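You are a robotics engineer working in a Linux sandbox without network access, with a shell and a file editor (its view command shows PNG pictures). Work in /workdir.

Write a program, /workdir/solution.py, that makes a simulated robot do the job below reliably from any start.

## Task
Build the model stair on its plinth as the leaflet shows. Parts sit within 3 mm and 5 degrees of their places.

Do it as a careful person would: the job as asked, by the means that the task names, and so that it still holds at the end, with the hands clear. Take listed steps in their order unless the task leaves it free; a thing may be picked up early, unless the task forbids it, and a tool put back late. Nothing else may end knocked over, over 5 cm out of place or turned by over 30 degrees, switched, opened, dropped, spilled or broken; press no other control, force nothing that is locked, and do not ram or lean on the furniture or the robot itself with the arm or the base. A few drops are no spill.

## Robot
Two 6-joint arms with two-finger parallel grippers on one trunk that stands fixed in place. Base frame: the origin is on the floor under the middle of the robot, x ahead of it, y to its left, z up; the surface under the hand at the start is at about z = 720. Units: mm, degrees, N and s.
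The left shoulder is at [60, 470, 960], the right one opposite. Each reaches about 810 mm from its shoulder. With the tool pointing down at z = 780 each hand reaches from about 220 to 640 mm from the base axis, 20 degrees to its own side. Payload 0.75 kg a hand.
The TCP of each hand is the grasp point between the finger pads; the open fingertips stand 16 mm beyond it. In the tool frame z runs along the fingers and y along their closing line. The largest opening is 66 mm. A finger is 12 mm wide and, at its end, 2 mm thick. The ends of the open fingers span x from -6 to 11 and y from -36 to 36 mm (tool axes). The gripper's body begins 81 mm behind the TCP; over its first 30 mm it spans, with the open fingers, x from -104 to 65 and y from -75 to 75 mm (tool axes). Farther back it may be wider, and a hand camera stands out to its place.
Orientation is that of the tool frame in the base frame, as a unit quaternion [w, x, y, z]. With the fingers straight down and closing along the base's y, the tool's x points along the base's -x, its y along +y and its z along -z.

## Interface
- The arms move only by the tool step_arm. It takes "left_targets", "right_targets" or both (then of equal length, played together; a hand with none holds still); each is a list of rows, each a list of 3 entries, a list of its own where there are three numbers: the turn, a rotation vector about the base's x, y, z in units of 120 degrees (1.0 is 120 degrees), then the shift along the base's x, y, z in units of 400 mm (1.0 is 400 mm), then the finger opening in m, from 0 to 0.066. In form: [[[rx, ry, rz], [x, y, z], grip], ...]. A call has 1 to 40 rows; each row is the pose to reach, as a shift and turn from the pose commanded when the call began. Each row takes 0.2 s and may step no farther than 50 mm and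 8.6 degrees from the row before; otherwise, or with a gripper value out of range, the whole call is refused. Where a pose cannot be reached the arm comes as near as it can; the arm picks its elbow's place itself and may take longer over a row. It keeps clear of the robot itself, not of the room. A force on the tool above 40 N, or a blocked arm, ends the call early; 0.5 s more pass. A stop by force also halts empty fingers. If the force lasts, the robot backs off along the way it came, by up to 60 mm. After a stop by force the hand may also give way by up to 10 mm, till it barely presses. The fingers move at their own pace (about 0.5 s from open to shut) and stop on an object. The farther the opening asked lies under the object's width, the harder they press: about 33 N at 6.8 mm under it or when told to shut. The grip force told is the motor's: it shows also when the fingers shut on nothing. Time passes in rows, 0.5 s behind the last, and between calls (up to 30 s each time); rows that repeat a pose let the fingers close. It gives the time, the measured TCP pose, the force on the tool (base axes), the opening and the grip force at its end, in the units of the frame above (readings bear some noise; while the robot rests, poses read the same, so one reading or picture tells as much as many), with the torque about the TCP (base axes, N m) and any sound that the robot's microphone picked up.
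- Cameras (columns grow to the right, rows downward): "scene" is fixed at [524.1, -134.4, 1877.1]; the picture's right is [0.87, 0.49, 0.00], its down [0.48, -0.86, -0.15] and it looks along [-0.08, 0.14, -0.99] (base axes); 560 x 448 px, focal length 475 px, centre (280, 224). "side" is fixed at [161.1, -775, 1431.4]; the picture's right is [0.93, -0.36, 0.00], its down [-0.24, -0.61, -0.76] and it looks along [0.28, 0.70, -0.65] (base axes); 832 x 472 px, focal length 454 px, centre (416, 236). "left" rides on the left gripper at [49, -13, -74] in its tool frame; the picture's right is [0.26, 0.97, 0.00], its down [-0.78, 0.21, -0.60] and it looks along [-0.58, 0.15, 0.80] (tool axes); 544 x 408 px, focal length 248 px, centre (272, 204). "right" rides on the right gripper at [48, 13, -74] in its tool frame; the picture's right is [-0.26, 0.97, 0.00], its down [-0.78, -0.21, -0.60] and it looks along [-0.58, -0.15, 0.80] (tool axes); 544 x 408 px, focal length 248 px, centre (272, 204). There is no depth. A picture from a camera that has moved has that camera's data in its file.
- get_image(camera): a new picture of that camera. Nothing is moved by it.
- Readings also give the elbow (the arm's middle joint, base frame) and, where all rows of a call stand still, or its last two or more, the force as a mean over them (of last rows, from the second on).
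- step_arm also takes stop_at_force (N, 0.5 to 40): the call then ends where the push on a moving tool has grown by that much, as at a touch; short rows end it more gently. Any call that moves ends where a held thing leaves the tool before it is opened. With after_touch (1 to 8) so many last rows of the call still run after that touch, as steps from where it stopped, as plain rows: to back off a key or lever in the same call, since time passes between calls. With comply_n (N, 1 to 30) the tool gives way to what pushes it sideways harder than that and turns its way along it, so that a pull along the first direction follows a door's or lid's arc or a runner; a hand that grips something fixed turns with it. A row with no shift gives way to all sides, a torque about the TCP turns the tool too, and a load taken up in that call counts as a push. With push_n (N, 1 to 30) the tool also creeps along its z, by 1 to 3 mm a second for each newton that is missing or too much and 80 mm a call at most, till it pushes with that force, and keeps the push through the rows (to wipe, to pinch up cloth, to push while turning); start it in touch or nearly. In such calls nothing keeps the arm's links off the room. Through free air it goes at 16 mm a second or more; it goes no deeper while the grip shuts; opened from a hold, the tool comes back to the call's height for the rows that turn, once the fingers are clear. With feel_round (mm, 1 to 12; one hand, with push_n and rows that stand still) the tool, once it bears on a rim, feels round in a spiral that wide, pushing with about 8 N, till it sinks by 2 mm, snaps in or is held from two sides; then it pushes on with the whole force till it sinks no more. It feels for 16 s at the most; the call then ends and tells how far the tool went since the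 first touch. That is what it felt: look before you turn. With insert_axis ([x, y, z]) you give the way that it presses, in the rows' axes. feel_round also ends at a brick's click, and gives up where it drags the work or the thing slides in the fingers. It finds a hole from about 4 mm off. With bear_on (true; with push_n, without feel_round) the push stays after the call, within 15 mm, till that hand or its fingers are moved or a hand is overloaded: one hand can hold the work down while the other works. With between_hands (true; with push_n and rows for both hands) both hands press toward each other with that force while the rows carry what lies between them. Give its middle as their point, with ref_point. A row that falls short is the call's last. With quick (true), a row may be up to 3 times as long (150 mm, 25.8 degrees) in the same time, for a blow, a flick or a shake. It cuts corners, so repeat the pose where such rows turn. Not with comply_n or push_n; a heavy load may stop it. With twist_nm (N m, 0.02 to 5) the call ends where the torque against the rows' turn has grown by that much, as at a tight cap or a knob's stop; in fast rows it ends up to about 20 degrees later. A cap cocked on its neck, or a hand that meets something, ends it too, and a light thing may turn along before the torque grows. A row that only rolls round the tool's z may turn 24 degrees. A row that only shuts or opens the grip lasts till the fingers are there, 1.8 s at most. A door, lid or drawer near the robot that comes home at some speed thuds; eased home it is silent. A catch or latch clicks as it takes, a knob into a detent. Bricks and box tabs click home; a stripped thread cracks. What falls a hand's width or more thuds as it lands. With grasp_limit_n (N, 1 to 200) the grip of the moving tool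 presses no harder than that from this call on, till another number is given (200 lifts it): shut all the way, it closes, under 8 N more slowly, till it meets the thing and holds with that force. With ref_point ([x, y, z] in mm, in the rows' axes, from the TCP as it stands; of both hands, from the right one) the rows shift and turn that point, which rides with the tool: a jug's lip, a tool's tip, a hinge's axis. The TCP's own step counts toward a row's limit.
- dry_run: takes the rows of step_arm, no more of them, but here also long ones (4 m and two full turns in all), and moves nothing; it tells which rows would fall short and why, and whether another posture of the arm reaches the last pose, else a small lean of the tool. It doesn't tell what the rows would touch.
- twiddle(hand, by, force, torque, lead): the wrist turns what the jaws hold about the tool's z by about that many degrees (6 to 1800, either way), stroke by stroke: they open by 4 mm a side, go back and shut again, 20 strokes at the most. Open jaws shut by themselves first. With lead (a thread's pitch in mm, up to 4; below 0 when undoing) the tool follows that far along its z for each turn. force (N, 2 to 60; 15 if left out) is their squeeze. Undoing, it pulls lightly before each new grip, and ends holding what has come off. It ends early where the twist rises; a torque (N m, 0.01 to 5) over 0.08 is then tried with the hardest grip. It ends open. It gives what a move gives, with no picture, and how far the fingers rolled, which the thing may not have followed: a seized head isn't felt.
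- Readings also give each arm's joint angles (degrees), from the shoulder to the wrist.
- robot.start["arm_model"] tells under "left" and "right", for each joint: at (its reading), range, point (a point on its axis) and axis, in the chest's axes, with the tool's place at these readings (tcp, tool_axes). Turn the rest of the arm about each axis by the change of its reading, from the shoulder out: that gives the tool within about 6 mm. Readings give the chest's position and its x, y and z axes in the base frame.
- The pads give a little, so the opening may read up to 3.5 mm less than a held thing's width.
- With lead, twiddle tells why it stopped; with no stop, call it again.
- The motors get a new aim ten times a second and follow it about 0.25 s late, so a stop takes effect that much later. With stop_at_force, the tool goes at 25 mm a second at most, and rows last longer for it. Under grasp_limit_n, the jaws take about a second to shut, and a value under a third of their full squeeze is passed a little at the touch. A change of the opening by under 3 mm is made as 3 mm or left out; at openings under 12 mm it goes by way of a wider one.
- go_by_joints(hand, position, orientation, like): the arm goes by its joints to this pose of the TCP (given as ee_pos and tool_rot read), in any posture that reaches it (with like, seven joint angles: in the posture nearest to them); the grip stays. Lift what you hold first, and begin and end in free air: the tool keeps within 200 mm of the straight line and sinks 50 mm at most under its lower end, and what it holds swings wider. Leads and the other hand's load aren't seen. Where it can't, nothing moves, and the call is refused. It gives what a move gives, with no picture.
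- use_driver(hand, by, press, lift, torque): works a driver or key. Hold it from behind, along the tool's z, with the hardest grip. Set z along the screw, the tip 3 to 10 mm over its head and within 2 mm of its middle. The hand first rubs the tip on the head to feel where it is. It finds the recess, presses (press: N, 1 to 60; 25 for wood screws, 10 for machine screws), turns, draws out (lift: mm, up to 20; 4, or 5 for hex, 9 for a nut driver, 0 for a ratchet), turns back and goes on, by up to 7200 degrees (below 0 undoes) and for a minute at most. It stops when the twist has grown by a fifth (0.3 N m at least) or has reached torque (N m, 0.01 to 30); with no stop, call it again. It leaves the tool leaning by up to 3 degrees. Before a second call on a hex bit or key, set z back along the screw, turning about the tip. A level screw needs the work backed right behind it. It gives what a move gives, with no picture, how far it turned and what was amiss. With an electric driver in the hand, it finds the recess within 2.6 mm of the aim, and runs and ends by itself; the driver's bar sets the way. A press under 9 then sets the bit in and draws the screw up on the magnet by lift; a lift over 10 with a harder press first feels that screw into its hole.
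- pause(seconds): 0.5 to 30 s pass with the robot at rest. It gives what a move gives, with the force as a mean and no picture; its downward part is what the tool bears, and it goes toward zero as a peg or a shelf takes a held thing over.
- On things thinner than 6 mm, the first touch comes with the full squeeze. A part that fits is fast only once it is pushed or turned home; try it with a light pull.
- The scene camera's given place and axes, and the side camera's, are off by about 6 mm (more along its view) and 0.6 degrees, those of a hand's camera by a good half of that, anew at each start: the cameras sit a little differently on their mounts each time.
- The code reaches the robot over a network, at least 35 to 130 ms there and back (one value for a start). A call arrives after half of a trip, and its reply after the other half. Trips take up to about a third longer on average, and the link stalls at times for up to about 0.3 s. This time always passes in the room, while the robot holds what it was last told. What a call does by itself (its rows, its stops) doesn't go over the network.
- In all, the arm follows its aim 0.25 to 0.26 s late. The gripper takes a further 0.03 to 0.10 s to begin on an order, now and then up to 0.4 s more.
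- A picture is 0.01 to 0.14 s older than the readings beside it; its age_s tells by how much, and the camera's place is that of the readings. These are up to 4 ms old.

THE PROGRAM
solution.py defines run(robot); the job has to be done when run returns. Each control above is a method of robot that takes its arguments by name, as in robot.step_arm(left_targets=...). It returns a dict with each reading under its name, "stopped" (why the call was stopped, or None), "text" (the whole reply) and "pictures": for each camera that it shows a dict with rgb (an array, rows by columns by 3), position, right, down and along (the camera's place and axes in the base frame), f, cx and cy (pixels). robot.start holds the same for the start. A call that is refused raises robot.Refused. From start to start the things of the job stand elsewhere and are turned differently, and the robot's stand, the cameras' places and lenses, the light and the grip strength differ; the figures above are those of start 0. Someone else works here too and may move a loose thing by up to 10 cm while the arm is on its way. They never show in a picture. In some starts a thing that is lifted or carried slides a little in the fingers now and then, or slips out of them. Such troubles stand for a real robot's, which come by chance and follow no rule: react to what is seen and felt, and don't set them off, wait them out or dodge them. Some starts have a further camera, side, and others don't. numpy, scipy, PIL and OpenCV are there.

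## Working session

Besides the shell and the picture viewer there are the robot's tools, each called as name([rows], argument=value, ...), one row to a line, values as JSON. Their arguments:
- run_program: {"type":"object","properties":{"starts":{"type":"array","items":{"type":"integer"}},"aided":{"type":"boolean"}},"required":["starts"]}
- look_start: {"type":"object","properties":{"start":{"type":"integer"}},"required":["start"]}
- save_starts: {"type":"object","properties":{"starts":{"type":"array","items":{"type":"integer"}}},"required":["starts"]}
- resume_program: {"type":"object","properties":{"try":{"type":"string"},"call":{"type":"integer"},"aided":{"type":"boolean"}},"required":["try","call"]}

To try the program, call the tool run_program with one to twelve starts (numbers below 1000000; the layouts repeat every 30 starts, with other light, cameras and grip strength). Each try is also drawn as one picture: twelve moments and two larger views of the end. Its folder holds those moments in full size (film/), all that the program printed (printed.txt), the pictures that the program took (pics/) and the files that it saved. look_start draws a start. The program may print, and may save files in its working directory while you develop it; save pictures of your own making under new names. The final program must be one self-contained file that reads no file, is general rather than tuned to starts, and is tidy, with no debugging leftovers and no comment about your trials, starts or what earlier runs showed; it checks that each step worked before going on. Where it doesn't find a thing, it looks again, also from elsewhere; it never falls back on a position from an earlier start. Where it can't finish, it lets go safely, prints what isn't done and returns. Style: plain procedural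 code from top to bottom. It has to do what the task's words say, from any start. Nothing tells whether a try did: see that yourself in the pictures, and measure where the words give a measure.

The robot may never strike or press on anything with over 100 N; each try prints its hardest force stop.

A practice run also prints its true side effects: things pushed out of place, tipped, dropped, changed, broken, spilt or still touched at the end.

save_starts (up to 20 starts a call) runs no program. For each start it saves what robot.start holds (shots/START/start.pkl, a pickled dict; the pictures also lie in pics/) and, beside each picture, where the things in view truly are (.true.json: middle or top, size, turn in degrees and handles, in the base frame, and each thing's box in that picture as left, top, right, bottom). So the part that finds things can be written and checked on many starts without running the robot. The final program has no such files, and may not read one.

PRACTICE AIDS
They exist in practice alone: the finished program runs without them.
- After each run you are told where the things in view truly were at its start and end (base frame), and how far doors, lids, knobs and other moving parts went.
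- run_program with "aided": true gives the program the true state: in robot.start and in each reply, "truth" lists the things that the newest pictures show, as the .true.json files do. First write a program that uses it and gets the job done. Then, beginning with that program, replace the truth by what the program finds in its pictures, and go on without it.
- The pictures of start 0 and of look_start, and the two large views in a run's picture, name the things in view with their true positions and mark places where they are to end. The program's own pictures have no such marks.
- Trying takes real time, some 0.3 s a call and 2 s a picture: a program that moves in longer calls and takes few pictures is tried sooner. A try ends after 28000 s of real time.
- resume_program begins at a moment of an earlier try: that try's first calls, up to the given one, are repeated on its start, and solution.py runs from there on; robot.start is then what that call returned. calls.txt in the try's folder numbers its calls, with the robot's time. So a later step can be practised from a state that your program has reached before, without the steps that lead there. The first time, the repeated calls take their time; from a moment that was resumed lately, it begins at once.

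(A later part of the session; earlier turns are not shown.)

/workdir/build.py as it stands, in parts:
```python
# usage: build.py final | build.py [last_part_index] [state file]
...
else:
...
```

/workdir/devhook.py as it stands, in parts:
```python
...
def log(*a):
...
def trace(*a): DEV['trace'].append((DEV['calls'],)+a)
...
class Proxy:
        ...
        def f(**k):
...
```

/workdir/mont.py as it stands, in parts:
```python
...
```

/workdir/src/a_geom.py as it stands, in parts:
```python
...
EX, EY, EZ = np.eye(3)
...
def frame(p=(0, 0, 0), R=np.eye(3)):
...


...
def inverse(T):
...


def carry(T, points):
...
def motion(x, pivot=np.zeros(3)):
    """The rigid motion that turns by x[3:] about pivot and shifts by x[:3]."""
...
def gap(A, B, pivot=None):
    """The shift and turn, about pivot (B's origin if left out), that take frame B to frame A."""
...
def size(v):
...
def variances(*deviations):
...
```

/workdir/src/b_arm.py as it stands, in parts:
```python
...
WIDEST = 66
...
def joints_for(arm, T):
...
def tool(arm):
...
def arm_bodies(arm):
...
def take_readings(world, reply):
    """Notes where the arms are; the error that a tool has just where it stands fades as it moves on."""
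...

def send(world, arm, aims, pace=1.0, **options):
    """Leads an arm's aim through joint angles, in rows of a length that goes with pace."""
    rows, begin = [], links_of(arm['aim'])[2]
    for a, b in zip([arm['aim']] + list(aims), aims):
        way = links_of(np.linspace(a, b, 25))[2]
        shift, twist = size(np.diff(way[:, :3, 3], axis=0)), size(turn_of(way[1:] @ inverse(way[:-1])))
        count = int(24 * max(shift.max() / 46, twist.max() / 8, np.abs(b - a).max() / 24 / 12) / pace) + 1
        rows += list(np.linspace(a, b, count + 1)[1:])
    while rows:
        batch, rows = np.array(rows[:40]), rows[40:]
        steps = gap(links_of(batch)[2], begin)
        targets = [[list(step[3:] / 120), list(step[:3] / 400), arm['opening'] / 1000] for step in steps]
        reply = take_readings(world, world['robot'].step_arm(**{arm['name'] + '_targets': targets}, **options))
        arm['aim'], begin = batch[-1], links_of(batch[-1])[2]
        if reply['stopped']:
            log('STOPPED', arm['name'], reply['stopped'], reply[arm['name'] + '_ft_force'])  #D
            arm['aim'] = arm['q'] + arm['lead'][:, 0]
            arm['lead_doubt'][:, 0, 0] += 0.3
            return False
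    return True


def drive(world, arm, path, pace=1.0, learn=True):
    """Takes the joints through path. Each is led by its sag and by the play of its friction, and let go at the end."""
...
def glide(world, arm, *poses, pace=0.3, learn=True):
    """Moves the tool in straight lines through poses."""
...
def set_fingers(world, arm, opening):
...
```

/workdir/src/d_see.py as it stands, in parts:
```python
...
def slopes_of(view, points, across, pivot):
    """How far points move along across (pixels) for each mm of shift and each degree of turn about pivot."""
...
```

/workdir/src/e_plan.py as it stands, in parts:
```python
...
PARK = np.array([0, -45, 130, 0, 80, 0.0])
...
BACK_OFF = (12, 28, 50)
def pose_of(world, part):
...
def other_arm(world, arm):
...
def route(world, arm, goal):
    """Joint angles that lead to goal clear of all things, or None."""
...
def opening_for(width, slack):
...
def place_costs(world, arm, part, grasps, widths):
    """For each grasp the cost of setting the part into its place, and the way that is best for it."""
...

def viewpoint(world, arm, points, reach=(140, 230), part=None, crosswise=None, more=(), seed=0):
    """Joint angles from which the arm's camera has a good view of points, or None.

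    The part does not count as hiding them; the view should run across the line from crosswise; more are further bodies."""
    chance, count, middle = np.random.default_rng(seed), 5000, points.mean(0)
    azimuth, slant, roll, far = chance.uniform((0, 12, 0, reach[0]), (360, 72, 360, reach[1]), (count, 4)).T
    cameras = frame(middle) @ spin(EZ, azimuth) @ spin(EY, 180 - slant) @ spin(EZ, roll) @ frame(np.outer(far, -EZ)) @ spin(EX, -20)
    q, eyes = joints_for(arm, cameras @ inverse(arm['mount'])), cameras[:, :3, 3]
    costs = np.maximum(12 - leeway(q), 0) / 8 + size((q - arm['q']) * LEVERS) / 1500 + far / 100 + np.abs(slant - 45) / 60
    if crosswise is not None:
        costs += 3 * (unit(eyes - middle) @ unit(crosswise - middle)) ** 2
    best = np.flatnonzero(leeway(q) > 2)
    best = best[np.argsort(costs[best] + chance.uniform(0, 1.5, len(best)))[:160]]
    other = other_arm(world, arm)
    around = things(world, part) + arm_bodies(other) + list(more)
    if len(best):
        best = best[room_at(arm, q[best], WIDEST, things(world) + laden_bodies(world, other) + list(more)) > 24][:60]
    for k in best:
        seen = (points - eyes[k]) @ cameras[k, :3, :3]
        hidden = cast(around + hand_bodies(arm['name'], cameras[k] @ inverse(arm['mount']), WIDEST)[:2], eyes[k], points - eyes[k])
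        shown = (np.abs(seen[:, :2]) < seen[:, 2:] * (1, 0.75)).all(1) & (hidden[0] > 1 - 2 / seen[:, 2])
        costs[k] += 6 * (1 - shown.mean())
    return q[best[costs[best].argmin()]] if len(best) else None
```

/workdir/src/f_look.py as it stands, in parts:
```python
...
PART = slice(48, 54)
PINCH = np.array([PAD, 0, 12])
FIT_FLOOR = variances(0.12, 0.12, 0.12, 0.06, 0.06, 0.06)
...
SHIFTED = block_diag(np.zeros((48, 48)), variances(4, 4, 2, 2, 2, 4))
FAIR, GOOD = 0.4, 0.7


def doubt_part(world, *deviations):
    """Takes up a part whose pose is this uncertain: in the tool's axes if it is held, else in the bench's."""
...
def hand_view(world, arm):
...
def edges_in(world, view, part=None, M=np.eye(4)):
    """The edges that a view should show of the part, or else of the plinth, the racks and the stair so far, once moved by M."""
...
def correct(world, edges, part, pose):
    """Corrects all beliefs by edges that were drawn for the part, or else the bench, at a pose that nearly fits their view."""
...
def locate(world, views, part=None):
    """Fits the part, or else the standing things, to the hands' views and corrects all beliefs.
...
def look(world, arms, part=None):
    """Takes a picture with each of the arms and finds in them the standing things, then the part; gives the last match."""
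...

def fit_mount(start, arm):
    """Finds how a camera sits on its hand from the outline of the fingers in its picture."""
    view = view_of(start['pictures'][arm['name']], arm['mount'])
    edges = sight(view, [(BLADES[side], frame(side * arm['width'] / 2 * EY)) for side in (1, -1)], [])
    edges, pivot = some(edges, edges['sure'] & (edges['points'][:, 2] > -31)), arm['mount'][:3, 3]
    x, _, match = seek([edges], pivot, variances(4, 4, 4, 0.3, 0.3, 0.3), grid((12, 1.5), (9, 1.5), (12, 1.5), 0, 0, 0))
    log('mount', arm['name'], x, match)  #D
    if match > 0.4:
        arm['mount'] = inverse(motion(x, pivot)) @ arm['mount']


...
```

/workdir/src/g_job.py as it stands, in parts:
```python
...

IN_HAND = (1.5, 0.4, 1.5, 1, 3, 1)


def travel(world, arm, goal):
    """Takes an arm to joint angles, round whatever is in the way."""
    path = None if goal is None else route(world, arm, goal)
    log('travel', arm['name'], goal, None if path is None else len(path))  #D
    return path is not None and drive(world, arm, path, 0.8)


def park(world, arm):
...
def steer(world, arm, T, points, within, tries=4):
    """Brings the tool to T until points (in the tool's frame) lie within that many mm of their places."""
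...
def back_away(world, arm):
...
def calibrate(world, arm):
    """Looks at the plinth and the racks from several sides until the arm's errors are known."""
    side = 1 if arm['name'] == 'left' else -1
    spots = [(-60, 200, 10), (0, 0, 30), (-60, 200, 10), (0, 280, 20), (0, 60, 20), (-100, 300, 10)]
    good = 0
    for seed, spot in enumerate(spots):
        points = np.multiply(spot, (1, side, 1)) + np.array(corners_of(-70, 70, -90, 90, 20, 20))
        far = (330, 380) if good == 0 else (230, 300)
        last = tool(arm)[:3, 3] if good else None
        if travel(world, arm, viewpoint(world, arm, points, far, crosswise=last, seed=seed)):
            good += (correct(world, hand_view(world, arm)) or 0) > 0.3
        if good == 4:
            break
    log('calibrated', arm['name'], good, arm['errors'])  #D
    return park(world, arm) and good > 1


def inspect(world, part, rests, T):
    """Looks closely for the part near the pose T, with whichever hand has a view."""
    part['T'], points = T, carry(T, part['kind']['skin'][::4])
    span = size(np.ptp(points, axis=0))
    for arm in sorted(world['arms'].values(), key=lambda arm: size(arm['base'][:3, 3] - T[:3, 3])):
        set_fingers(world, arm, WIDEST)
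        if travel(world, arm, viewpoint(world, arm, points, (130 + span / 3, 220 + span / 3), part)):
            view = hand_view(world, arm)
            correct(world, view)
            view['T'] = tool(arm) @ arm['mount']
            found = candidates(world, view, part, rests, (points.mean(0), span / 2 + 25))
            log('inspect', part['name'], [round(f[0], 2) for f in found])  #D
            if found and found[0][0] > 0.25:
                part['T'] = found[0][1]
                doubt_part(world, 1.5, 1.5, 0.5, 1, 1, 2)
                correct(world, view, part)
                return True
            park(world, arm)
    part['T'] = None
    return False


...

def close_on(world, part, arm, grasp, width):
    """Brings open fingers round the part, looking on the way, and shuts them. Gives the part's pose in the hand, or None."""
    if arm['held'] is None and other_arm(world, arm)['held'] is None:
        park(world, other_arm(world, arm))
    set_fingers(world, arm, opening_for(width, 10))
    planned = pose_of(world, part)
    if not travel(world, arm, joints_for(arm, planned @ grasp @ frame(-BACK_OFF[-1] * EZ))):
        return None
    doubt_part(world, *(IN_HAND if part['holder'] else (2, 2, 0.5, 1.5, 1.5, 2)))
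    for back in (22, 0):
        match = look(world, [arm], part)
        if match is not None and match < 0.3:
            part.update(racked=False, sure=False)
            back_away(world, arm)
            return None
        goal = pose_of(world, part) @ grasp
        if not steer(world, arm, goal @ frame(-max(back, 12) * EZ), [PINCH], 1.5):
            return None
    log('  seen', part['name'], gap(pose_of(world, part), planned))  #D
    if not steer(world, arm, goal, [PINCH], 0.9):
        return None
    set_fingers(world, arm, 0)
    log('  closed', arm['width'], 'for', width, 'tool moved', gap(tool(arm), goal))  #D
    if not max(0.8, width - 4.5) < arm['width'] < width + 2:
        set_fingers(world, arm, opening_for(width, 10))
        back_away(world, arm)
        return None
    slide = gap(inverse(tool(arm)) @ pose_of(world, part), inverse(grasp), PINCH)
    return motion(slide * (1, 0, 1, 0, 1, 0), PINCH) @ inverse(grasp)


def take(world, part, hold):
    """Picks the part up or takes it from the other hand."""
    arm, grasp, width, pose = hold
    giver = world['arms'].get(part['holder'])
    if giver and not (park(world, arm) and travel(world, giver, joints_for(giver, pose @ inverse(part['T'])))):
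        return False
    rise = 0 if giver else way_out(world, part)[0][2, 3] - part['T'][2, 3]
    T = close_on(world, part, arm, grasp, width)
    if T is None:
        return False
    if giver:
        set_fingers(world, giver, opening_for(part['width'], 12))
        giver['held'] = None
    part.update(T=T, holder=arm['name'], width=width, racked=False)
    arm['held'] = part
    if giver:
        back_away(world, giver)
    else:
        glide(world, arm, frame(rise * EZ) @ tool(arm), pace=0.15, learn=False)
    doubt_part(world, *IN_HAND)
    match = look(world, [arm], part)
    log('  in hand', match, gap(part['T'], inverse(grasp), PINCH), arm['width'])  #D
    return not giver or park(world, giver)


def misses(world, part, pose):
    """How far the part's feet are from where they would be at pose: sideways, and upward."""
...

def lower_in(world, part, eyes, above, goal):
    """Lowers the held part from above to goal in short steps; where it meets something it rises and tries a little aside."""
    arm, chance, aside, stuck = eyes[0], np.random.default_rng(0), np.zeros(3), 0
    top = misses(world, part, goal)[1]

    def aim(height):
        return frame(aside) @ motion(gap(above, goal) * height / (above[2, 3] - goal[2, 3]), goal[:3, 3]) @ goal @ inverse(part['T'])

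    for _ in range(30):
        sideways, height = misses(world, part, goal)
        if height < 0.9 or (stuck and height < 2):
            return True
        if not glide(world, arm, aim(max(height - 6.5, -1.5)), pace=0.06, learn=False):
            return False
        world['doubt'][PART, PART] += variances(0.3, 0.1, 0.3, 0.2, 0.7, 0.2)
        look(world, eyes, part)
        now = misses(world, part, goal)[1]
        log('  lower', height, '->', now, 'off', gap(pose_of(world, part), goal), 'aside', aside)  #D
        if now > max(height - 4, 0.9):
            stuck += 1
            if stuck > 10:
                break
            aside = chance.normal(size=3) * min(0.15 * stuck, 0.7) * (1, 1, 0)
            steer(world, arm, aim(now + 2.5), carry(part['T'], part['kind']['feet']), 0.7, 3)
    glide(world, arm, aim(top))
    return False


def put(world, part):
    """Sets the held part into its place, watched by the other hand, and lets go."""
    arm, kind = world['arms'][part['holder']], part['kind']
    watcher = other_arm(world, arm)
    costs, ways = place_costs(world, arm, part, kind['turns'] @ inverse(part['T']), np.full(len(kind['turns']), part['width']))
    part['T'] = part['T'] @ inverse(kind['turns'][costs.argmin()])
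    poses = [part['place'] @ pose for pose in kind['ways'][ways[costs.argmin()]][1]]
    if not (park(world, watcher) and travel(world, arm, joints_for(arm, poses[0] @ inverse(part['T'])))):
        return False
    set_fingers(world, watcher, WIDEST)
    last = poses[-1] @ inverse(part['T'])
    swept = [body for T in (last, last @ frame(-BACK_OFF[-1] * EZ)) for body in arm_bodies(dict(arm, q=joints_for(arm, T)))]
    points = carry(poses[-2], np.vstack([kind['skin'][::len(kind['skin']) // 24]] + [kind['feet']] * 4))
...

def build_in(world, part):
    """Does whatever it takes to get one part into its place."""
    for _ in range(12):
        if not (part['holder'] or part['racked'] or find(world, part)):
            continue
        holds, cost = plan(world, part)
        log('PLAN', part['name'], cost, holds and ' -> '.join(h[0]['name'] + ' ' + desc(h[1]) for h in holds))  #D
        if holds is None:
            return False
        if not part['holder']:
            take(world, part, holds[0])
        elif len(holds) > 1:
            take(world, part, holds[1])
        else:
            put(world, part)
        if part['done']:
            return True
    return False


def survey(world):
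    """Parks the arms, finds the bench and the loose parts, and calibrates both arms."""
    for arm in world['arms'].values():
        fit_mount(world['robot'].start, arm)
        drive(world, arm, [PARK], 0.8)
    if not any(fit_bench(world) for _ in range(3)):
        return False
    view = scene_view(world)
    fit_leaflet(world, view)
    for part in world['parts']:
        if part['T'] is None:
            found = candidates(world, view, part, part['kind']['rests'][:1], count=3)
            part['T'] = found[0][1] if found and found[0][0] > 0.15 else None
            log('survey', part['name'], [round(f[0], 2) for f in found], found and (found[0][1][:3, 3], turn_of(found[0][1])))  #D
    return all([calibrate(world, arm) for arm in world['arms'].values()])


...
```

View /workdir/tmp/a.png

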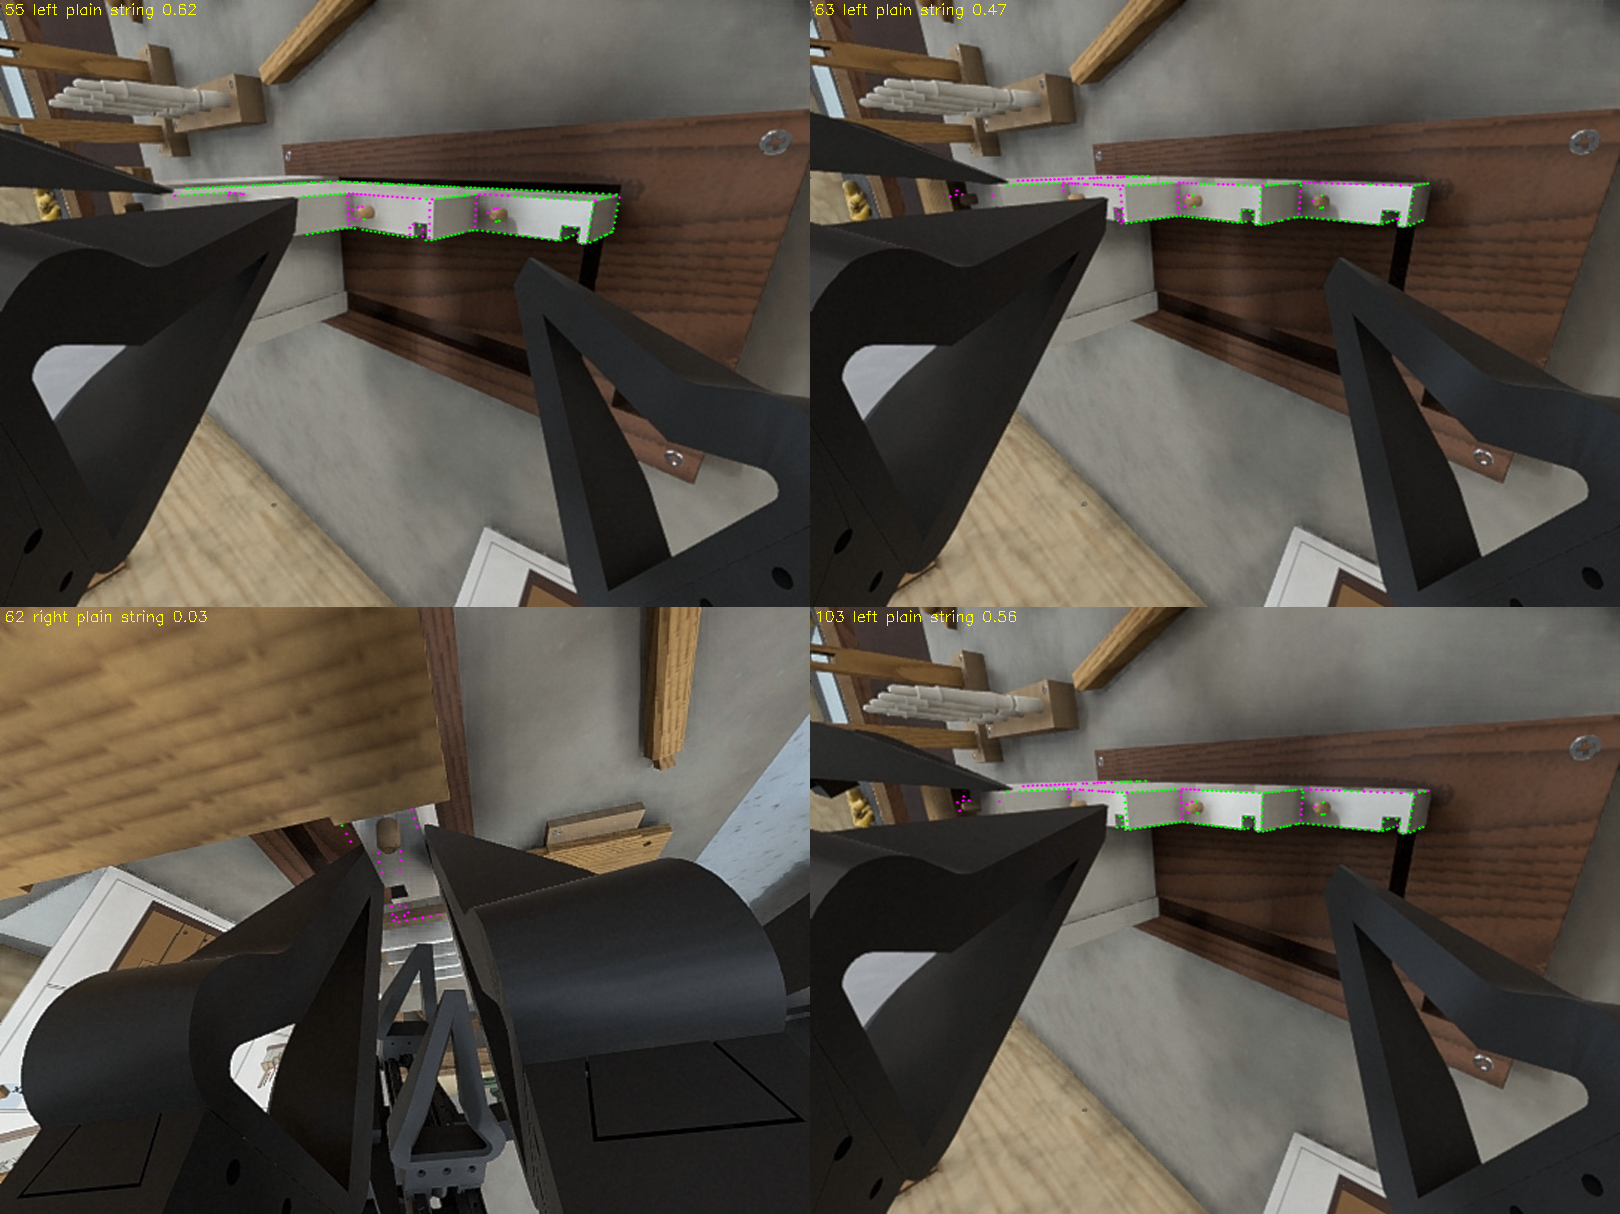

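```bash
cd /workdir; mkdir -p old/v1 && cp -r src devhook.py old/v1/; cat > tmp/t.py <<'E'
import sys;sys.path.insert(0,'/workdir')
from dev import *
T=pickle.load(open(glob.glob('/workdir/runs/%s*/trace.pkl'%sys.argv[1])[0],'rb'))
for c,_,name,start,goal,q,heading,lead,learn,held in T:
    if name=='right' and (c<135 or c>200): print(c,'d',(goal-start)[:3].round(1),(goal-start)[3:].round(0),'miss',(goal-q).round(2),'sag',lead[:3,0].round(2),'play',lead[:3,1].round(2),int(learn))
E
OMP_NUM_THREADS=1 python3 tmp/t.py 014 | tail -42
```

```text
82 d [-2.  -1.7 -6.5] [-1.  8.  1.] miss [-0.04  0.18 -0.45  0.    0.37 -0.09] sag [ 0.16 -1.46  1.8 ] play [0.12 1.02 0.14] 1
84 d [-12.5  13.7   4.3] [24.  4. 77.] miss [ 0.14  0.63 -1.82 -0.62  2.11 -0.  ] sag [ 0.13 -1.33  1.47] play [0.12 1.01 0.18] 1
86 d [  4.9 -85.   50.1] [-44.  -7.  34.] miss [ 0.86  0.87  1.04 -0.36  0.22  1.56] sag [ 0.27 -0.71 -0.02] play [0.12 1.02 0.18] 1
93 d [ 32.9  60.  -27.3] [ -7. -36.  10.] miss [-0.88 -0.87 -1.3  -0.54  0.47  0.29] sag [1.12 0.15 1.02] play [0.12 1.01 0.18] 1
95 d [-32.9 -59.9  26.7] [ 6. 37. -8.] miss [ 0.82  1.62  1.19  0.39 -0.67 -0.34] sag [ 0.25 -0.71 -0.27] play [0.12 1.   0.18] 1
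101 d [ 11.9  65.3 -30.1] [ 35. -26. -53.] miss [-0.57 -1.11 -1.31  0.63 -0.49 -0.83] sag [1.06 0.77 0.91] play [0.12 0.99 0.19] 1
104 d [ -3.3   5.8 -14.2] [-12.  13. -39.] miss [-0.18 -1.03  1.51  0.06 -1.07 -0.47] sag [ 0.49 -0.32 -0.39] play [0.12 0.97 0.19] 1
106 d [-0.2  0.9  4.9] [ 3. -6. -4.] miss [-0.08  0.01  0.43  0.66 -0.31 -0.27] sag [ 0.32 -1.34  1.09] play [0.12 0.97 0.19] 1
107 d [-0.1  0.   0.4] [ 1. -0. -0.] miss [ 0.03 -0.02 -0.11  0.08  0.11  0.05] sag [ 0.26 -1.33  1.37] play [0.12 0.97 0.25] 1
109 d [0.5 0.8 0.6] [ 0. -1. -0.] miss [-0.03  0.29 -0.32  0.02  0.15  0.19] sag [ 0.27 -1.33  1.33] play [0.12 0.97 0.24] 1
110 d [0.5 1.5 0.1] [ 0. -1. -0.] miss [-0.09  0.12 -0.27 -0.01  0.14  0.09] sag [ 0.26 -1.2   1.22] play [0.11 0.99 0.22] 1
111 d [-0.1  0.1 -0.3] [-0.  0.  0.] miss [-0.06  0.06 -0.17 -0.07  0.02  0.03] sag [ 0.23 -1.16  1.14] play [0.11 1.   0.21] 1
112 d [-0.1  0.1 -0.2] [-0.  0.  0.] miss [ 0.11  0.03 -0.1   0.03 -0.17  0.19] sag [ 0.21 -1.14  1.07] play [0.11 1.   0.25] 1
113 d [ 0.1  0.  -0.1] [ 0. -0.  0.] miss [ 0.1  -0.21  0.32  0.07 -0.33  0.09] sag [ 0.24 -1.14  1.05] play [0.1  1.   0.26] 1
115 d [-0.  -2.2 -1.5] [-1.  3.  2.] miss [-0.02 -0.01 -0.31  0.06  0.59  0.29] sag [ 0.27 -1.19  1.12] play [0.11 0.98 0.23] 0
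117 d [ 34.6  24.8 -48.4] [-9. 11. 43.] miss [ 0.05 -0.89  0.77 -0.66  0.44  0.25] sag [ 0.27 -1.19  1.12] play [0.11 0.98 0.23] 1
122 d [-1.  -4.  11.9] [ 1. -8. -4.] miss [-0.08  0.39 -0.88 -0.22  0.52  0.27] sag [ 0.31 -2.08  1.88] play [0.11 0.98 0.23] 1
123 d [-0.1  0.4 -0.8] [-0.  0.  0.] miss [-0.08  0.4  -0.89 -0.2   0.49  0.28] sag [ 0.25 -1.8   1.15] play [0.11 0.89 0.19] 1
124 d [-0.1  0.4 -0.9] [-0.  0.  0.] miss [-0.06  0.13  0.21  0.07 -0.38 -0.21] sag [ 0.21 -1.62  0.72] play [0.11 1.03 0.31] 1
125 d [-0.1  0.1  0.2] [ 0. -0. -0.] miss [ 0.12 -0.06  0.53 -0.01 -0.36  0.15] sag [ 0.19 -1.58  0.79] play [0.11 1.06 0.29] 1
128 d [ 0.1 -0.3  0.8] [ 0. -0. -0.] miss [ 0.02  0.08  0.14 -0.08 -0.11  0.29] sag [ 0.22 -1.59  0.96] play [0.11 1.05 0.36] 1
129 d [0.  0.1 0.1] [-0. -0.  0.] miss [-0.04  0.08  0.17  0.1  -0.2  -0.02] sag [ 0.23 -1.57  1.  ] play [0.12 1.02 0.38] 1
130 d [-0.   0.1  0.2] [ 0. -0. -0.] miss [-0.    0.    0.17 -0.17 -0.16  0.12] sag [ 0.22 -1.55  1.04] play [0.11 1.04 0.39] 1
131 d [-0.   0.   0.2] [-0. -0.  0.] miss [ 0.   -0.02  0.19 -0.15 -0.14 -0.04] sag [ 0.22 -1.55  1.08] play [0.11 1.04 0.4 ] 1
132 d [-0.   0.2  0.8] [-0. -1. -0.] miss [-0.14 -0.11 -0.24  0.06  0.3   0.06] sag [ 0.22 -1.55  1.13] play [0.11 1.04 0.42] 0
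201 d [ 0.6 -0.  -5.4] [-3.  4.  5.] miss [ 0.26 -1.11  0.63  0.24 -0.26 -0.61] sag [-1.79 -2.01  0.35] play [0.16 1.37 0.41] 1
203 d [ 0.3 -0.9  0.4] [ 0. -0. -0.] miss [ 0.15  0.16  0.18  0.02 -0.26  0.03] sag [-1.61 -2.66  0.76] play [0.18 1.08 0.35] 1
208 d [-0.6  1.2  2.8] [ 2. -2. -2.] miss [ 0.18 -0.12  0.27 -0.13 -0.31  0.09] sag [-1.55 -2.6   0.84] play [0.18 1.04 0.37] 1
209 d [ 0.2 -0.1  0.3] [-0. -0.  0.] miss [ 0.14 -0.09  0.15  0.01 -0.07  0.26] sag [-1.47 -2.65  0.95] play [0.17 1.01 0.39] 1
210 d [ 0.1 -0.1  0.2] [ 0. -0.  0.] miss [-0.17  0.02 -0.    0.28 -0.15 -0.29] sag [-1.43 -2.67  1.  ] play [0.18 1.03 0.4 ] 1
211 d [-0.2  0.  -0. ] [ 0. -0. -0.] miss [-0.08 -0.07  0.05  0.3  -0.26 -0.23] sag [-1.47 -2.67  0.99] play [0.17 1.03 0.4 ] 1
214 d [ 0.  -0.2  0.2] [ 0. -0.  0.] miss [-0.04  0.01 -0.06 -0.02 -0.03  0.12] sag [-1.5  -2.69  0.99] play [0.18 1.01 0.4 ] 1
215 d [-0.   0.  -0.1] [-0. -0.  0.] miss [ 0.01 -0.06  0.27  0.06 -0.04  0.13] sag [-1.5  -2.69  0.98] play [0.18 1.01 0.39] 1
216 d [ 0.  -0.1  0.3] [ 0. -0.  0.] miss [-0.    0.07  0.04  0.02  0.04  0.2 ] sag [-1.5  -2.69  1.07] play [0.18 1.01 0.34] 1
217 d [-0.   0.1  0. ] [0. 0. 0.] miss [-0.01 -0.07 -0.02  0.06 -0.02 -0.22] sag [-1.5  -2.67  1.08] play [0.18 1.   0.34] 1
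218 d [-0.1  0.4  0.5] [ 1. -1. -1.] miss [ 0.02  0.28 -0.22 -0.21  0.07  0.03] sag [-1.5  -2.69  1.07] play [0.18 0.98 0.34] 0
221 d [ 0.1 -0.2 -0.5] [-1.  1.  1.] miss [ 0.   -0.01 -0.19 -0.1   0.06  0.22] sag [-1.5  -2.69  1.07] play [0.18 0.98 0.34] 1
222 d [ 0.  -0.  -0.2] [-0.  0.  0.] miss [ 0.02  0.04  0.46  0.04 -0.37  0.1 ] sag [-1.49 -2.69  1.01] play [0.18 0.98 0.37] 1
223 d [0.  0.  0.5] [ 0. -0.  0.] miss [-0.07  0.03 -0.12  0.1   0.06  0.01] sag [-1.49 -2.69  1.13] play [0.18 0.98 0.32] 1
224 d [-0.1  0.5  0.4] [ 1. -1. -1.] miss [-0.11  0.4  -0.67 -0.09  0.42  0.24] sag [-1.51 -2.69  1.1 ] play [0.17 0.98 0.31] 0
227 d [-0.1  0.8 -0.3] [ 0. -0. -0.] miss [-0.09  0.37 -0.36  0.03  0.05 -0.09] sag [-1.51 -2.69  1.1 ] play [0.17 0.98 0.31] 0
231 d [-2.6 -6.9  4.7] [-0.  3. -1.] miss [-0.02  0.59 -0.46 -0.23  0.22  0.38] sag [-1.51 -2.69  1.1 ] play [0.17 0.98 0.31] 1
```

```bash
cd /workdir; python3 - <<'E'
s=open('src/b_arm.py').read()
s=s.replace("""            arm['aim'] = arm['q'] + arm['lead'][:, 0]
""","""            arm['aim'] = arm['q']
""")
s=s.replace('''def send(world''','''def set_aim(world, arm, reading):
    """Commands the pose at which the arm stands, so that its aim is known from here on."""
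    name = arm['name']
    arm['aim'] = arm['q']
    take_readings(world, world['robot'].go_by_joints(hand=name, position=reading[name + '_ee_pos'],
                                                     orientation=reading[name + '_tool_rot'],
                                                     like=reading[name + '_joint angles']))
    log('aim set', name, arm['aim'], arm['q'] - arm['aim'])  #D


def send(world''')
open('src/b_arm.py','w').write(s)

s=open('src/e_plan.py').read()
s=s.replace("def viewpoint(world, arm, points, reach=(140, 230), part=None, crosswise=None, more=(), seed=0):\n    \"\"\"Joint angles from which the arm's camera has a good view of points, or None.","def viewpoints(world, arm, points, reach, part=None, crosswise=None, more=(), seed=0):\n    \"\"\"Joint angles from which the arm's camera has a good view of points, the best first.")
s=s.replace("    return q[best[costs[best].argmin()]] if len(best) else None\n","    return list(q[best[np.argsort(costs[best])]])\n")
open('src/e_plan.py','w').write(s)

s=open('src/f_look.py').read()
s=s.replace('''def fit_mount(''','''def telling(world, arm, part, pivot):
    """The information that the arm's picture would give on the part's shift and turn about pivot, relative to the stair."""
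    view = dict(LENS, T=tool(arm) @ arm['mount'], arm=arm)
    spread = FIT_FLOOR
    for edges, known in ((edges_in(world, view, part), variances(50, 50, 50, 50, 50, 50)),
                         (edges_in(world, view), variances(0.6, 0.6, 0.6, 0.2, 0.2, 0.2))):
        slopes = slopes_of(view, edges['points'], edges['across'], pivot)[edges['sure']]
        spread = spread + np.linalg.inv(np.linalg.inv(known) + slopes.T @ slopes / 6)
    return np.linalg.inv(spread)


def watch_post(world, part, pose, last):
    """Joint angles from which the free hand best sees the held part at pose, on its way to last; the best first."""
    arm, kind = world['arms'][part['holder']], part['kind']
    watcher, grasp = other_arm(world, arm), inverse(part['T'])
    there = dict(arm, q=joints_for(arm, pose @ grasp))
    swept = [body for back in (0, BACK_OFF[-1]) for body in arm_bodies(dict(arm, q=joints_for(arm, last @ grasp @ frame(-back * EZ))))]
    feet = carry(pose, kind['feet'])
    points = np.vstack([carry(pose, kind['skin'][::len(kind['skin']) // 24])] + [feet] * 4)
    span, pivot = size(np.ptp(points, axis=0)), feet.mean(0)
    posts = viewpoints(world, watcher, points, (100 + span / 4, 240 + span / 4), part, None, swept)[:14]
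    known = np.linalg.inv(variances(3, 3, 3, 3, 3, 3))
    known += telling(dict(world, arms={arm['name']: there, watcher['name']: watcher}), there, part, pivot) / 4
    levers = np.vstack([np.c_[np.eye(3), np.radians(np.cross(foot - pivot, np.eye(3)))] for foot in feet])
    blurs = []
    for q in posts:
        eye = dict(watcher, q=q, width=WIDEST)
        total = known + telling(dict(world, arms={arm['name']: there, watcher['name']: eye}), eye, part, pivot)
        blurs.append(np.sqrt(np.trace(levers @ np.linalg.inv(total) @ levers.T) / len(feet)))
    log('  posts', np.array(blurs))  #D
    return [posts[k] for k in np.argsort(blurs + 0.01 * np.arange(len(posts)))]


def fit_mount(''')
s=s.replace("FAIR, GOOD = 0.4, 0.7\n","FAIR, GOOD = 0.4, 0.68\nLENS = dict(f=248, centre=np.array([271.5, 203.5]), extent=np.array([544, 408]))\n")
open('src/f_look.py','w').write(s)

s=open('src/g_job.py').read()
s=s.replace("IN_HAND = (1.5, 0.4, 1.5, 1, 3, 1)","IN_HAND = (1, 0.3, 1, 0.8, 1.5, 0.8)")
s=s.replace('''def travel(world, arm, goal):
    """Takes an arm to joint angles, round whatever is in the way."""
    path = None if goal is None else route(world, arm, goal)
    log('travel', arm['name'], goal, None if path is None else len(path))  #D
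    return path is not None and drive(world, arm, path, 0.8)
''','''def travel(world, arm, *goals):
    """Takes an arm to the first of these sets of joint angles that it can get to, round whatever is in the way."""
    for goal in goals[:3]:
        path = route(world, arm, goal)
        log('travel', arm['name'], goal.round(0), None if path is None else len(path))  #D
        if path is not None:
            return drive(world, arm, path, 0.8)
    return False
''')
s=s.replace("""        if travel(world, arm, viewpoint(world, arm, points, far, crosswise=last, seed=seed)):
            good += (correct(world, hand_view(world, arm)) or 0) > 0.3""","""        if travel(world, arm, *viewpoints(world, arm, points, far, crosswise=last, seed=seed)):
            good += (look(world, [arm]) or 0) > FAIR""")
s=s.replace("""        if travel(world, arm, viewpoint(world, arm, points, (130 + span / 3, 220 + span / 3), part)):
            view = hand_view(world, arm)
            correct(world, view)
""","""        if travel(world, arm, *viewpoints(world, arm, points, (130 + span / 3, 220 + span / 3), part)):
            view = hand_view(world, arm)
            locate(world, [view])
""").replace("                correct(world, view, part)\n","                locate(world, [view], part)\n").replace("[round(f[0], 2) for f in found]","np.array([f[0] for f in found])")
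a=s.index("def close_on(");b=s.index("def take(")
s=s[:a]+'''def close_on(world, part, arm, grasp, width):
    """Brings open fingers round the part, looking on the way, and shuts them. Gives the part's pose in the hand, or None."""
    if not part['holder']:
        park(world, other_arm(world, arm))
    set_fingers(world, arm, opening_for(width, 10))
    planned = pose_of(world, part)
    if not travel(world, arm, joints_for(arm, planned @ grasp @ frame(-BACK_OFF[-1] * EZ))):
        return None
    doubt_part(world, *(IN_HAND if part['holder'] else (0.5, 0.5, 0.3, 0.5, 0.5, 0.6)))
    for back in (22, 12):
        match = look(world, [arm], part)
        if match is not None and match < 0.3:
            part['racked'] = False
            back_away(world, arm)
            return None
        goal = pose_of(world, part) @ grasp
        if not steer(world, arm, goal @ frame(-back * EZ), [PINCH], 1.5, 3):
            return None
    log('  seen', part['name'], gap(pose_of(world, part), planned))  #D
    if not steer(world, arm, goal, [PINCH], 1.2, 3):
        return None
    set_fingers(world, arm, 0)
    log('  closed', arm['width'], 'for', width, 'tool moved', gap(tool(arm), goal))  #D
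    if not max(0.8, width - 4.5) < arm['width'] < width + 2:
        set_fingers(world, arm, opening_for(width, 10))
        back_away(world, arm)
        return None
    slide = gap(inverse(tool(arm)) @ pose_of(world, part), inverse(grasp), PINCH)
    return motion(slide * (1, 0, 1, 0, 1, 0), PINCH) @ inverse(grasp)


'''+s[b:]
a=s.index("def lower_in(");b=s.index("def build_in(")
s=s[:a]+'''def lower_in(world, part, eyes, above, goal):
    """Lowers the held part from above to goal in short steps; where it meets something it rises and tries a little aside."""
    arm, chance, aside, stuck = eyes[0], np.random.default_rng(0), np.zeros(3), 0
    top = above[2, 3] - goal[2, 3]

    def aim(height):
        return frame(aside) @ motion(gap(above, goal) * height / top, goal[:3, 3]) @ goal @ inverse(part['T'])

    for _ in range(30):
        height = misses(world, part, goal)[1]
        if height < 0.9 or (stuck and height < 2):
            return True
        if not glide(world, arm, aim(max(height - 7.5, -2)), pace=0.06, learn=False):
            return False
        world['doubt'][PART, PART] += variances(0.4, 0.1, 0.4, 0.3, 0.7, 0.3)
        look(world, eyes, part)
        now = misses(world, part, goal)[1]
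        log('  lower', height, '->', now, 'off', gap(pose_of(world, part), goal), 'aside', aside)  #D
        if now > max(height - 4.5, 2):
            stuck += 1
            if stuck > 10:
                break
            aside = chance.normal(size=3) * min(0.1 * stuck, 0.6) * (1, 1, 0)
            glide(world, arm, aim(now + 3), pace=0.1, learn=now > top - 5)
    glide(world, arm, aim(top), learn=False)
    return False


def put(world, part):
    """Sets the held part into its place, watched by the other hand, and lets go."""
    arm, kind = world['arms'][part['holder']], part['kind']
    watcher = other_arm(world, arm)
    costs, ways = place_costs(world, arm, part, kind['turns'] @ inverse(part['T']), np.full(len(kind['turns']), part['width']))
    part['T'] = part['T'] @ inverse(kind['turns'][costs.argmin()])
    poses = [part['place'] @ pose for pose in kind['ways'][ways[costs.argmin()]][1]]
    if not (park(world, watcher) and travel(world, arm, joints_for(arm, poses[0] @ inverse(part['T'])))):
        return False
    set_fingers(world, watcher, WIDEST)
    eyes = [arm, watcher] if travel(world, watcher, *watch_post(world, part, *poses[-2:])) else [arm]
    doubt_part(world, *IN_HAND)
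    for pose in poses[1:-1] + poses[-2:-1]:
        look(world, eyes, part)
        log('  at', gap(pose_of(world, part), part['place']))  #D
        if not steer(world, arm, pose @ inverse(part['T']), carry(part['T'], kind['feet']), 1, 3):
            return False
    if not lower_in(world, part, eyes, poses[-2], poses[-1]):
        glide(world, arm, poses[0] @ inverse(part['T']))
        return False
    set_fingers(world, arm, opening_for(part['width'], 7))
    part.update(T=part['place'], holder=None)
    arm['held'] = None
    back_away(world, arm)
    set_fingers(world, arm, opening_for(part['width'], 20))
    doubt_part(world, 0.6, 0.6, 1, 0.7, 0.7, 0.7)
    match = look(world, eyes, part)
    off = gap(part['T'], part['place'], carry(part['place'], kind['middle']))
    log('PUT', part['name'], match, off)  #D
    part['done'] = match is not None and match > 0.3 and size(off[:3]) < 2 and size(off[3:]) < 3.5
    if part['done']:
        part['T'] = part['place']
    return park(world, watcher) and part['done']


'''+s[b:]
s=s.replace("    for _ in range(12):\n        if not (part['holder']","    for _ in range(6):\n        if not (part['holder']")
s=s.replace("""        drive(world, arm, [PARK], 0.8)
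""","""        set_aim(world, arm, world['robot'].start)
        drive(world, arm, [PARK], 0.8)
""")
open('src/g_job.py','w').write(s)
E
python3 build.py 2
```

```text
1612 lines
```

run_program(starts=[0])

```text
start 0: the program ran to its end; ended at 488 s after 223 calls; force stops 0; side effects: none; picture: runs/015_start0/film.png
truly, at the start (base frame, mm): plain string middle [515.0, -260.0, 790.0], turned -90.0 degrees; bored string middle [575.0, -260.0, 790.0], turned -90.0 degrees; riser middle [515.0, 372.0, 739.0], turned -90.0 degrees; tread middle [340.0, 444.0, 732.0], turned -86.0 degrees; spindle middle [405.0, -185.0, 786.0], turned -90.0 degrees; riser middle [515.0, 334.0, 739.0], turned -90.0 degrees; tread middle [345.0, 366.0, 732.0], turned -84.0 degrees; spindle middle [405.0, -225.0, 786.0], turned -90.0 degrees; riser middle [515.0, 296.0, 739.0], turned -90.0 degrees; tread middle [350.0, 278.0, 732.0], turned -103.0 degrees; spindle middle [405.0, -265.0, 786.0], turned -90.0 degrees; riser middle [515.0, 258.0, 739.0], turned -90.0 degrees; tread middle [352.0, 190.0, 732.0], turned -90.0 degrees; spindle middle [405.0, -305.0, 786.0], turned -90.0 degrees; handrail middle [357.0, -18.0, 728.0], turned -74.0 degrees; short newel post middle [357.0, -380.0, 804.0], turned -90.0 degrees
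truly, at the end (base frame, mm): plain string middle [473.0, 49.0, 796.0], turned -90.0 degrees; bored string middle [557.0, 49.0, 796.0], turned -90.0 degrees; riser middle [515.0, 372.0, 739.0], turned -90.0 degrees; tread middle [340.0, 444.0, 732.0], turned -86.0 degrees; spindle middle [405.0, -185.0, 786.0], turned -90.0 degrees; riser middle [515.0, 334.0, 739.0], turned -90.0 degrees; tread middle [345.0, 366.0, 732.0], turned -84.0 degrees; spindle middle [405.0, -225.0, 786.0], turned -90.0 degrees; riser middle [515.0, 296.0, 739.0], turned -90.0 degrees; tread middle [350.0, 278.0, 732.0], turned -103.0 degrees; spindle middle [405.0, -265.0, 786.0], turned -90.0 degrees; riser middle [516.0, 131.0, 749.0], turned -90.0 degrees; tread middle [352.0, 190.0, 732.0], turned -90.0 degrees; spindle middle [405.0, -305.0, 786.0], turned -90.0 degrees; handrail middle [357.0, -18.0, 728.0], turned -74.0 degrees; short newel post middle [357.0, -380.0, 804.0], turned -90.0 degrees
```

```bash
cd /workdir; cat > lg.sh <<'E'
#!/bin/bash
# lg.sh RUN [from-pattern] : log without the fit lines
f=$(ls -d /workdir/runs/$1*/ | head -1)log.txt
sed -n "/${2:-.}/,\$p" $f | grep -v -E '^\S+ \S+ +#[0-9]+ |wider None' | sed -E 's/ +/ /g; s/\[ /[/g' | cut -c1-${W:-150}
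E
chmod +x lg.sh; ./lg.sh 015 | grep -v travel | grep -v survey
```

```text
[0 0|0] mount left [-2.16 2.65 4.13 -0.19 0.01 0.53] 0.87
[1 2|1] aim set left [-51.47 14.06 84.03 0.05 82.89 -51.36] [0.08 0.27 0.14 -0.12 -0.01 0.1 ]
[2 6|1] mount right [-0.57 0.51 1.85 -0.32 0.06 0.31] 0.85
[3 7|2] aim set right [51.9 15.61 77.57 -0.07 87.65 51.67] [-0.02 0.29 0.06 0.04 -0.03 -0.02]
[15 46|18] calibrated left 4 [-0.19 0. -0.3 2.81 -0.02 0.76 -11.8 -2.48 3.5 0.06 0.07 -0.06 -0.38 -0. 0.12 -0.17 -0.1 0.01 -0.03 0.06 -0.04 -0.02 -0. 
[26 93|29] calibrated right 4 [0.42 -0.25 0.38 -0.04 -1.06 0.71 -3.1 -0.17 3.29 -0.02 -0.03 0.14 -0.33 -0.05 -0.22 -0.05 -0.09 0.01 -0.01 0.03 -0.02 0
[27 101|30] STATE plain string call 27
[27 101|33] PLAN plain string 2.04 right at [0. -56. 109.] dir [0. 0.3 -0.9] cl [-1. 0. 0.]
[31 112|35] steer right 1 [1.22 0.66 0.29 -0.24 0.18 -0.19] 1.5
[33 114|36] steer right 1 [-0.4 -0.48 0.95 -0.12 -0.01 -0.03] 1.5
[33 114|36] seen plain string [-0.26 -0.03 0.03 0.05 0.01 0.22]
[36 119|37] steer right 2 [0.04 -0.95 -0.06 -0.05 -0.09 -0.04] 1.2
[37 121|37] closed 13.3 for 14.2 tool moved [0.14 -0.95 0.04 -0.03 -0.1 0.04]
[39 123|39] in hand 0.7 [-0.91 0.02 0.39 -0.63 0.09 0.3 ] 13.3
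[39 123|41] PLAN plain string 0.02 right at [0. -57. 109.] dir [0. 0.3 -0.9] cl [-1. -0. -0.]
[41 136|46] posts [1.07 1.23 1.59 1.17 1.25 1.9 0.89 1.21 1.12 1.85 1.18 1.28 1.63 1.89]
[44 145|50] at [1.21 11.03 41.88 -0.09 -0.16 0.09]
[47 152|52] steer right 2 [0.56 0.14 -1.27 0.16 -0.31 -0.18] 1
[49 152|53] at [2.13 1.13 12.74 0.04 -0.21 -0.2 ]
[51 156|54] steer right 2 [0.22 0.29 -0.27 0.13 -0.13 0.07] 1
[54 159|56] lower 14.08 -> 11.68 off [3.26 -0.05 11.59 -0.06 -0.44 -0.37] aside [0. 0. 0.]
[58 165|59] lower 16.58 -> 10.63 off [2.7 0.01 10.44 0.12 -0.38 -0.04] aside [0.01 -0.01 0. ]
[61 170|61] lower 10.63 -> 10.59 off [3.22 0.79 10.45 0.09 0.01 -0.15] aside [0.01 -0.01 0. ]
[65 176|64] lower 10.37 -> 10.74 off [3.68 2.2 10.49 0.16 0.02 -0.41] aside [0.02 -0.11 0. ]
[69 183|67] lower 11.9 -> 10.71 off [4.57 1.47 10.49 0.14 -0.51 -0.25] aside [0.39 0.28 -0. ]
[73 190|70] lower 11.09 -> 10.56 off [3.37 1.72 10.36 0.13 -0.19 -0.2 ] aside [-0.51 -0.25 0. ]
[77 197|73] lower 15.01 -> 12.16 off [2.08 1.64 11.6 0.36 -0.69 0.02] aside [-1.16 -0.11 -0. ]
[81 203|76] lower 18.25 -> 13.07 off [1.97 -0.3 13.06 0.01 -0.27 -0.01] aside [-0.44 -0.33 -0. ]
[84 208|78] lower 13.07 -> 10.72 off [3.62 0.56 10.55 0.11 -0.47 -0.17] aside [-0.44 -0.33 -0. ]
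[88 214|81] lower 13.3 -> 10.66 off [2.25 2.6 10.43 0.15 -0. -0.13] aside [0.25 0.63 -0. ]
[92 220|83] lower 10.93 -> 10.64 off [3.78 0.76 10.45 0.12 -0.6 -0.19] aside [0.82 -0.4 0. ]
[96 226|86] lower 12.54 -> 10.65 off [4.7 1.18 10.44 0.14 -0.32 -0.48] aside [0.54 0.06 -0. ]
[100 233|89] lower 15.33 -> 11.24 off [1.66 0.1 11.05 0.12 -0.33 -0.04] aside [-0.55 -0.27 0. ]
[102 238|93] PLAN plain string 0.14 right at [0. -56. 108.] dir [-0. 0.4 -0.9] cl [-1. -0. -0.]
[105 252|97] posts [1.09 1.66 1.53 1.3 1.17 1.01 1.03 1.22 1.59 1.67 1.49 1.59 1.95 2.12]
[108 260|101] at [1.13 10.28 40.52 -0.03 -0.17 0.1 ]
[111 267|103] steer right 2 [0.82 -0.31 -0.54 0.06 -0.03 0.06] 1
[113 267|104] at [1.62 0.34 12.91 -0.11 -0.13 -0.01]
[114 269|105] steer right 1 [0.41 0.03 0.05 -0.13 -0.02 0.08] 1
[117 273|107] lower 14.12 -> 10.61 off [2.4 1.11 10.27 0.22 -0.3 -0.13] aside [0. 0. 0.]
[121 280|110] lower 17.04 -> 10.08 off [0.12 0.05 9.88 -0.12 -0.03 0.32] aside [0.01 -0.01 0. ]
[124 284|112] wider plain string 0.64 0.65 [-0.11 -0.05 0.01 -0.03 0.26 -0.06]
[124 284|112] lower 10.08 -> 4.73 off [0.17 0.3 4.69 0.03 -0.07 0.2 ] aside [0.01 -0.01 0. ]
[127 288|114] wider plain string 0.67 0.67 [0.07 0.03 0.09 0.05 -0.08 0.01]
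[127 288|114] lower 4.73 -> 1.13 off [0.01 0.15 0.91 0.14 -0.01 0.06] aside [0.01 -0.01 0. ]
[132 297|117] PUT plain string 0.7 [-0.29 0.05 0.22 0.16 0.02 0.06]
[133 305|119] STATE bored string call 133
[133 305|120] PLAN bored string 7.74 right at [0. -55. 109.] dir [0. 0.6 -0.8] cl [1. 0. 0.] -> left at [0. -16. 79.] dir [0. -0.8 -0.6] cl [-1. 0. -0
[138 320|123] steer right 2 [0.23 -0.35 0.56 -0.23 -0.1 -0.25] 1.5
[140 322|124] steer right 1 [0.53 0.26 0.93 0.18 0.17 0.06] 1.5
[140 322|124] seen bored string [-0.21 0.06 0.05 -0.02 0.11 -0.1 ]
[143 327|125] steer right 2 [0.61 -0.01 2.43 0.07 -0.19 -0.15] 1.2
[144 329|125] closed 13.5 for 14.2 tool moved [0.61 -0.1 2.53 0.07 -0.24 0. ]
[146 332|127] wider bored string 0.63 0.62 [-0.44 -0.61 -0.46 -0.2 0.31 0.28]
[146 332|127] in hand 0.63 [-2.05 0.05 1.95 0.4 -0.28 -0.04] 13.5
[146 332|128] PLAN bored string 6.74 right at [-0. -55. 112.] dir [0. 0.6 -0.8] cl [1. -0. 0.] -> left at [0. -16. 79.] dir [0. -0.8 -0.6] cl [-1. 0. 
[150 348|136] wider bored string 0.62 0.62 [-0.03 1.06 0.84 -0.02 0.22 -0.02]
[151 350|136] steer left 1 [0.18 0.73 -0.59 0.19 0.28 -0.1 ] 1.5
[152 350|137] wider bored string 0.64 0.64 [-0.06 0.04 0.09 -0.12 0.07 -0. ]
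[153 352|138] steer left 1 [-0.31 -1.15 0.06 0.03 -0.08 -0.2 ] 1.5
[153 352|138] seen bored string [-0.48 -0.22 -0.16 0.01 0.31 -0.19]
[154 354|138] steer left 1 [-0.31 0.24 -0.21 0.02 -0.02 -0.06] 1.2
[155 356|139] closed 13.5 for 14.2 tool moved [-0.19 0.04 -0.21 0.04 -0.08 -0.13]
[158 360|141] wider bored string 0.61 0.61 [-0.17 -0.39 0.05 -0.11 -0.12 -0.01]
[158 360|141] in hand 0.61 [0.36 0.08 0.71 0.01 0.19 0.11] 13.5
[159 366|144] PLAN bored string 0.57 left at [0. -15. 80.] dir [-0. -0.8 -0.6] cl [-1. -0. 0.]
[161 376|148] posts [1.12 1.12 1.15 1.34]
[164 382|152] at [0.77 13.26 37.1 0.27 -0.11 0.08]
[167 388|154] steer left 2 [0.85 0.38 -0.37 -0.13 -0.27 0. ] 1
[169 388|155] at [1.72 1.64 13.51 -0.07 -0.15 0.04]
[170 390|155] steer left 1 [0.39 0.03 -0.57 -0.12 -0.06 0.1 ] 1
[173 393|157] lower 13.61 -> 6.37 off [0.31 0.48 6.19 0.12 0.22 0.08] aside [0. 0. 0.]
[176 397|160] lower 6.37 -> 0.2 off [0.36 -0.27 0.12 0.06 0.45 0.15] aside [0. 0. 0.]
[181 403|162] PUT bored string 0.79 [0.2 -0.13 0.04 0.07 -0.05 0.11]
[182 410|163] STATE riser 1 call 182
[182 410|166] PLAN riser 1 0.02 left at [0. 0. 7.] dir [0.2 0. -1. ] cl [-0. 1. 0.]
[187 424|169] steer left 2 [-0. -0.18 -0.34 0.1 -0.04 -0.13] 1.5
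[189 426|170] steer left 1 [-0.81 0.22 0.3 0.12 -0.02 -0.21] 1.5
[189 426|170] seen riser 1 [-0.49 -0.13 -0.09 0.01 0.09 -0.11]
[190 427|170] steer left 1 [0.43 -0.35 0.21 0.19 -0.13 -0.24] 1.2
[191 429|171] closed 4.8 for 5.6 tool moved [2.12 -0.53 0.74 0.2 -0.59 -0.36]
[193 431|172] in hand 0.72 [1.61 -0.04 0.53 -0.42 -0.38 -0.3 ] 4.8
[193 431|175] PLAN riser 1 0.02 left at [2. 0. 8.] dir [0.2 -0. -1. ] cl [0. 1. -0.]
[195 439|177] posts [1.63 2.58 2.12 2.15 2.68]
[198 448|181] wider riser 1 0.62 0.63 [-0.39 -0.39 2.03 0.39 -0.97 -0.06]
[198 448|181] at [-0.43 2.1 49.78 0.08 -0.34 -0.03]
[200 452|183] steer left 2 [0.55 0.23 0.43 0.05 0.02 -0.05] 1
[202 452|184] wider riser 1 0.64 0.65 [-0.32 -0.22 1.44 0.08 1.74 0.16]
[202 452|184] at [0.61 0.07 33.3 -0.05 -0.05 -0.01]
[202 452|184] steer left 0 [0.59 0.08 0.3 -0.05 -0.05 -0.01] 1
[205 456|187] wider riser 1 0.65 0.64 [-0.3 -0.05 0.29 0.04 1.07 0.13]
[205 456|187] lower 33.33 -> 27.81 off [-0.03 0.26 27.44 0.03 0.54 0.08] aside [0. 0. 0.]
[208 461|189] lower 27.81 -> 19.24 off [0.8 0.28 19.07 -0.07 0.24 0.02] aside [0. 0. 0.]
[211 465|191] lower 19.24 -> 11.64 off [0.07 0.19 11.57 0.04 0.1 0.24] aside [0. 0. 0.]
[214 469|194] wider riser 1 0.77 0.77 [0.06 0.15 -0.45 0.03 -0.12 0.24]
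[214 469|194] lower 11.64 -> 3.88 off [-0.26 0.08 3.83 0.08 -0.07 0.37] aside [0. 0. 0.]
[217 473|196] lower 3.88 -> -0.25 off [0.51 -0.28 -0.27 -0.15 0.03 0.36] aside [0. 0. 0.]
[222 479|198] PUT riser 1 0.82 [0.1 -0.08 0.14 0.04 0.07 0.04]
[223 488|200] STATE end call 223
```

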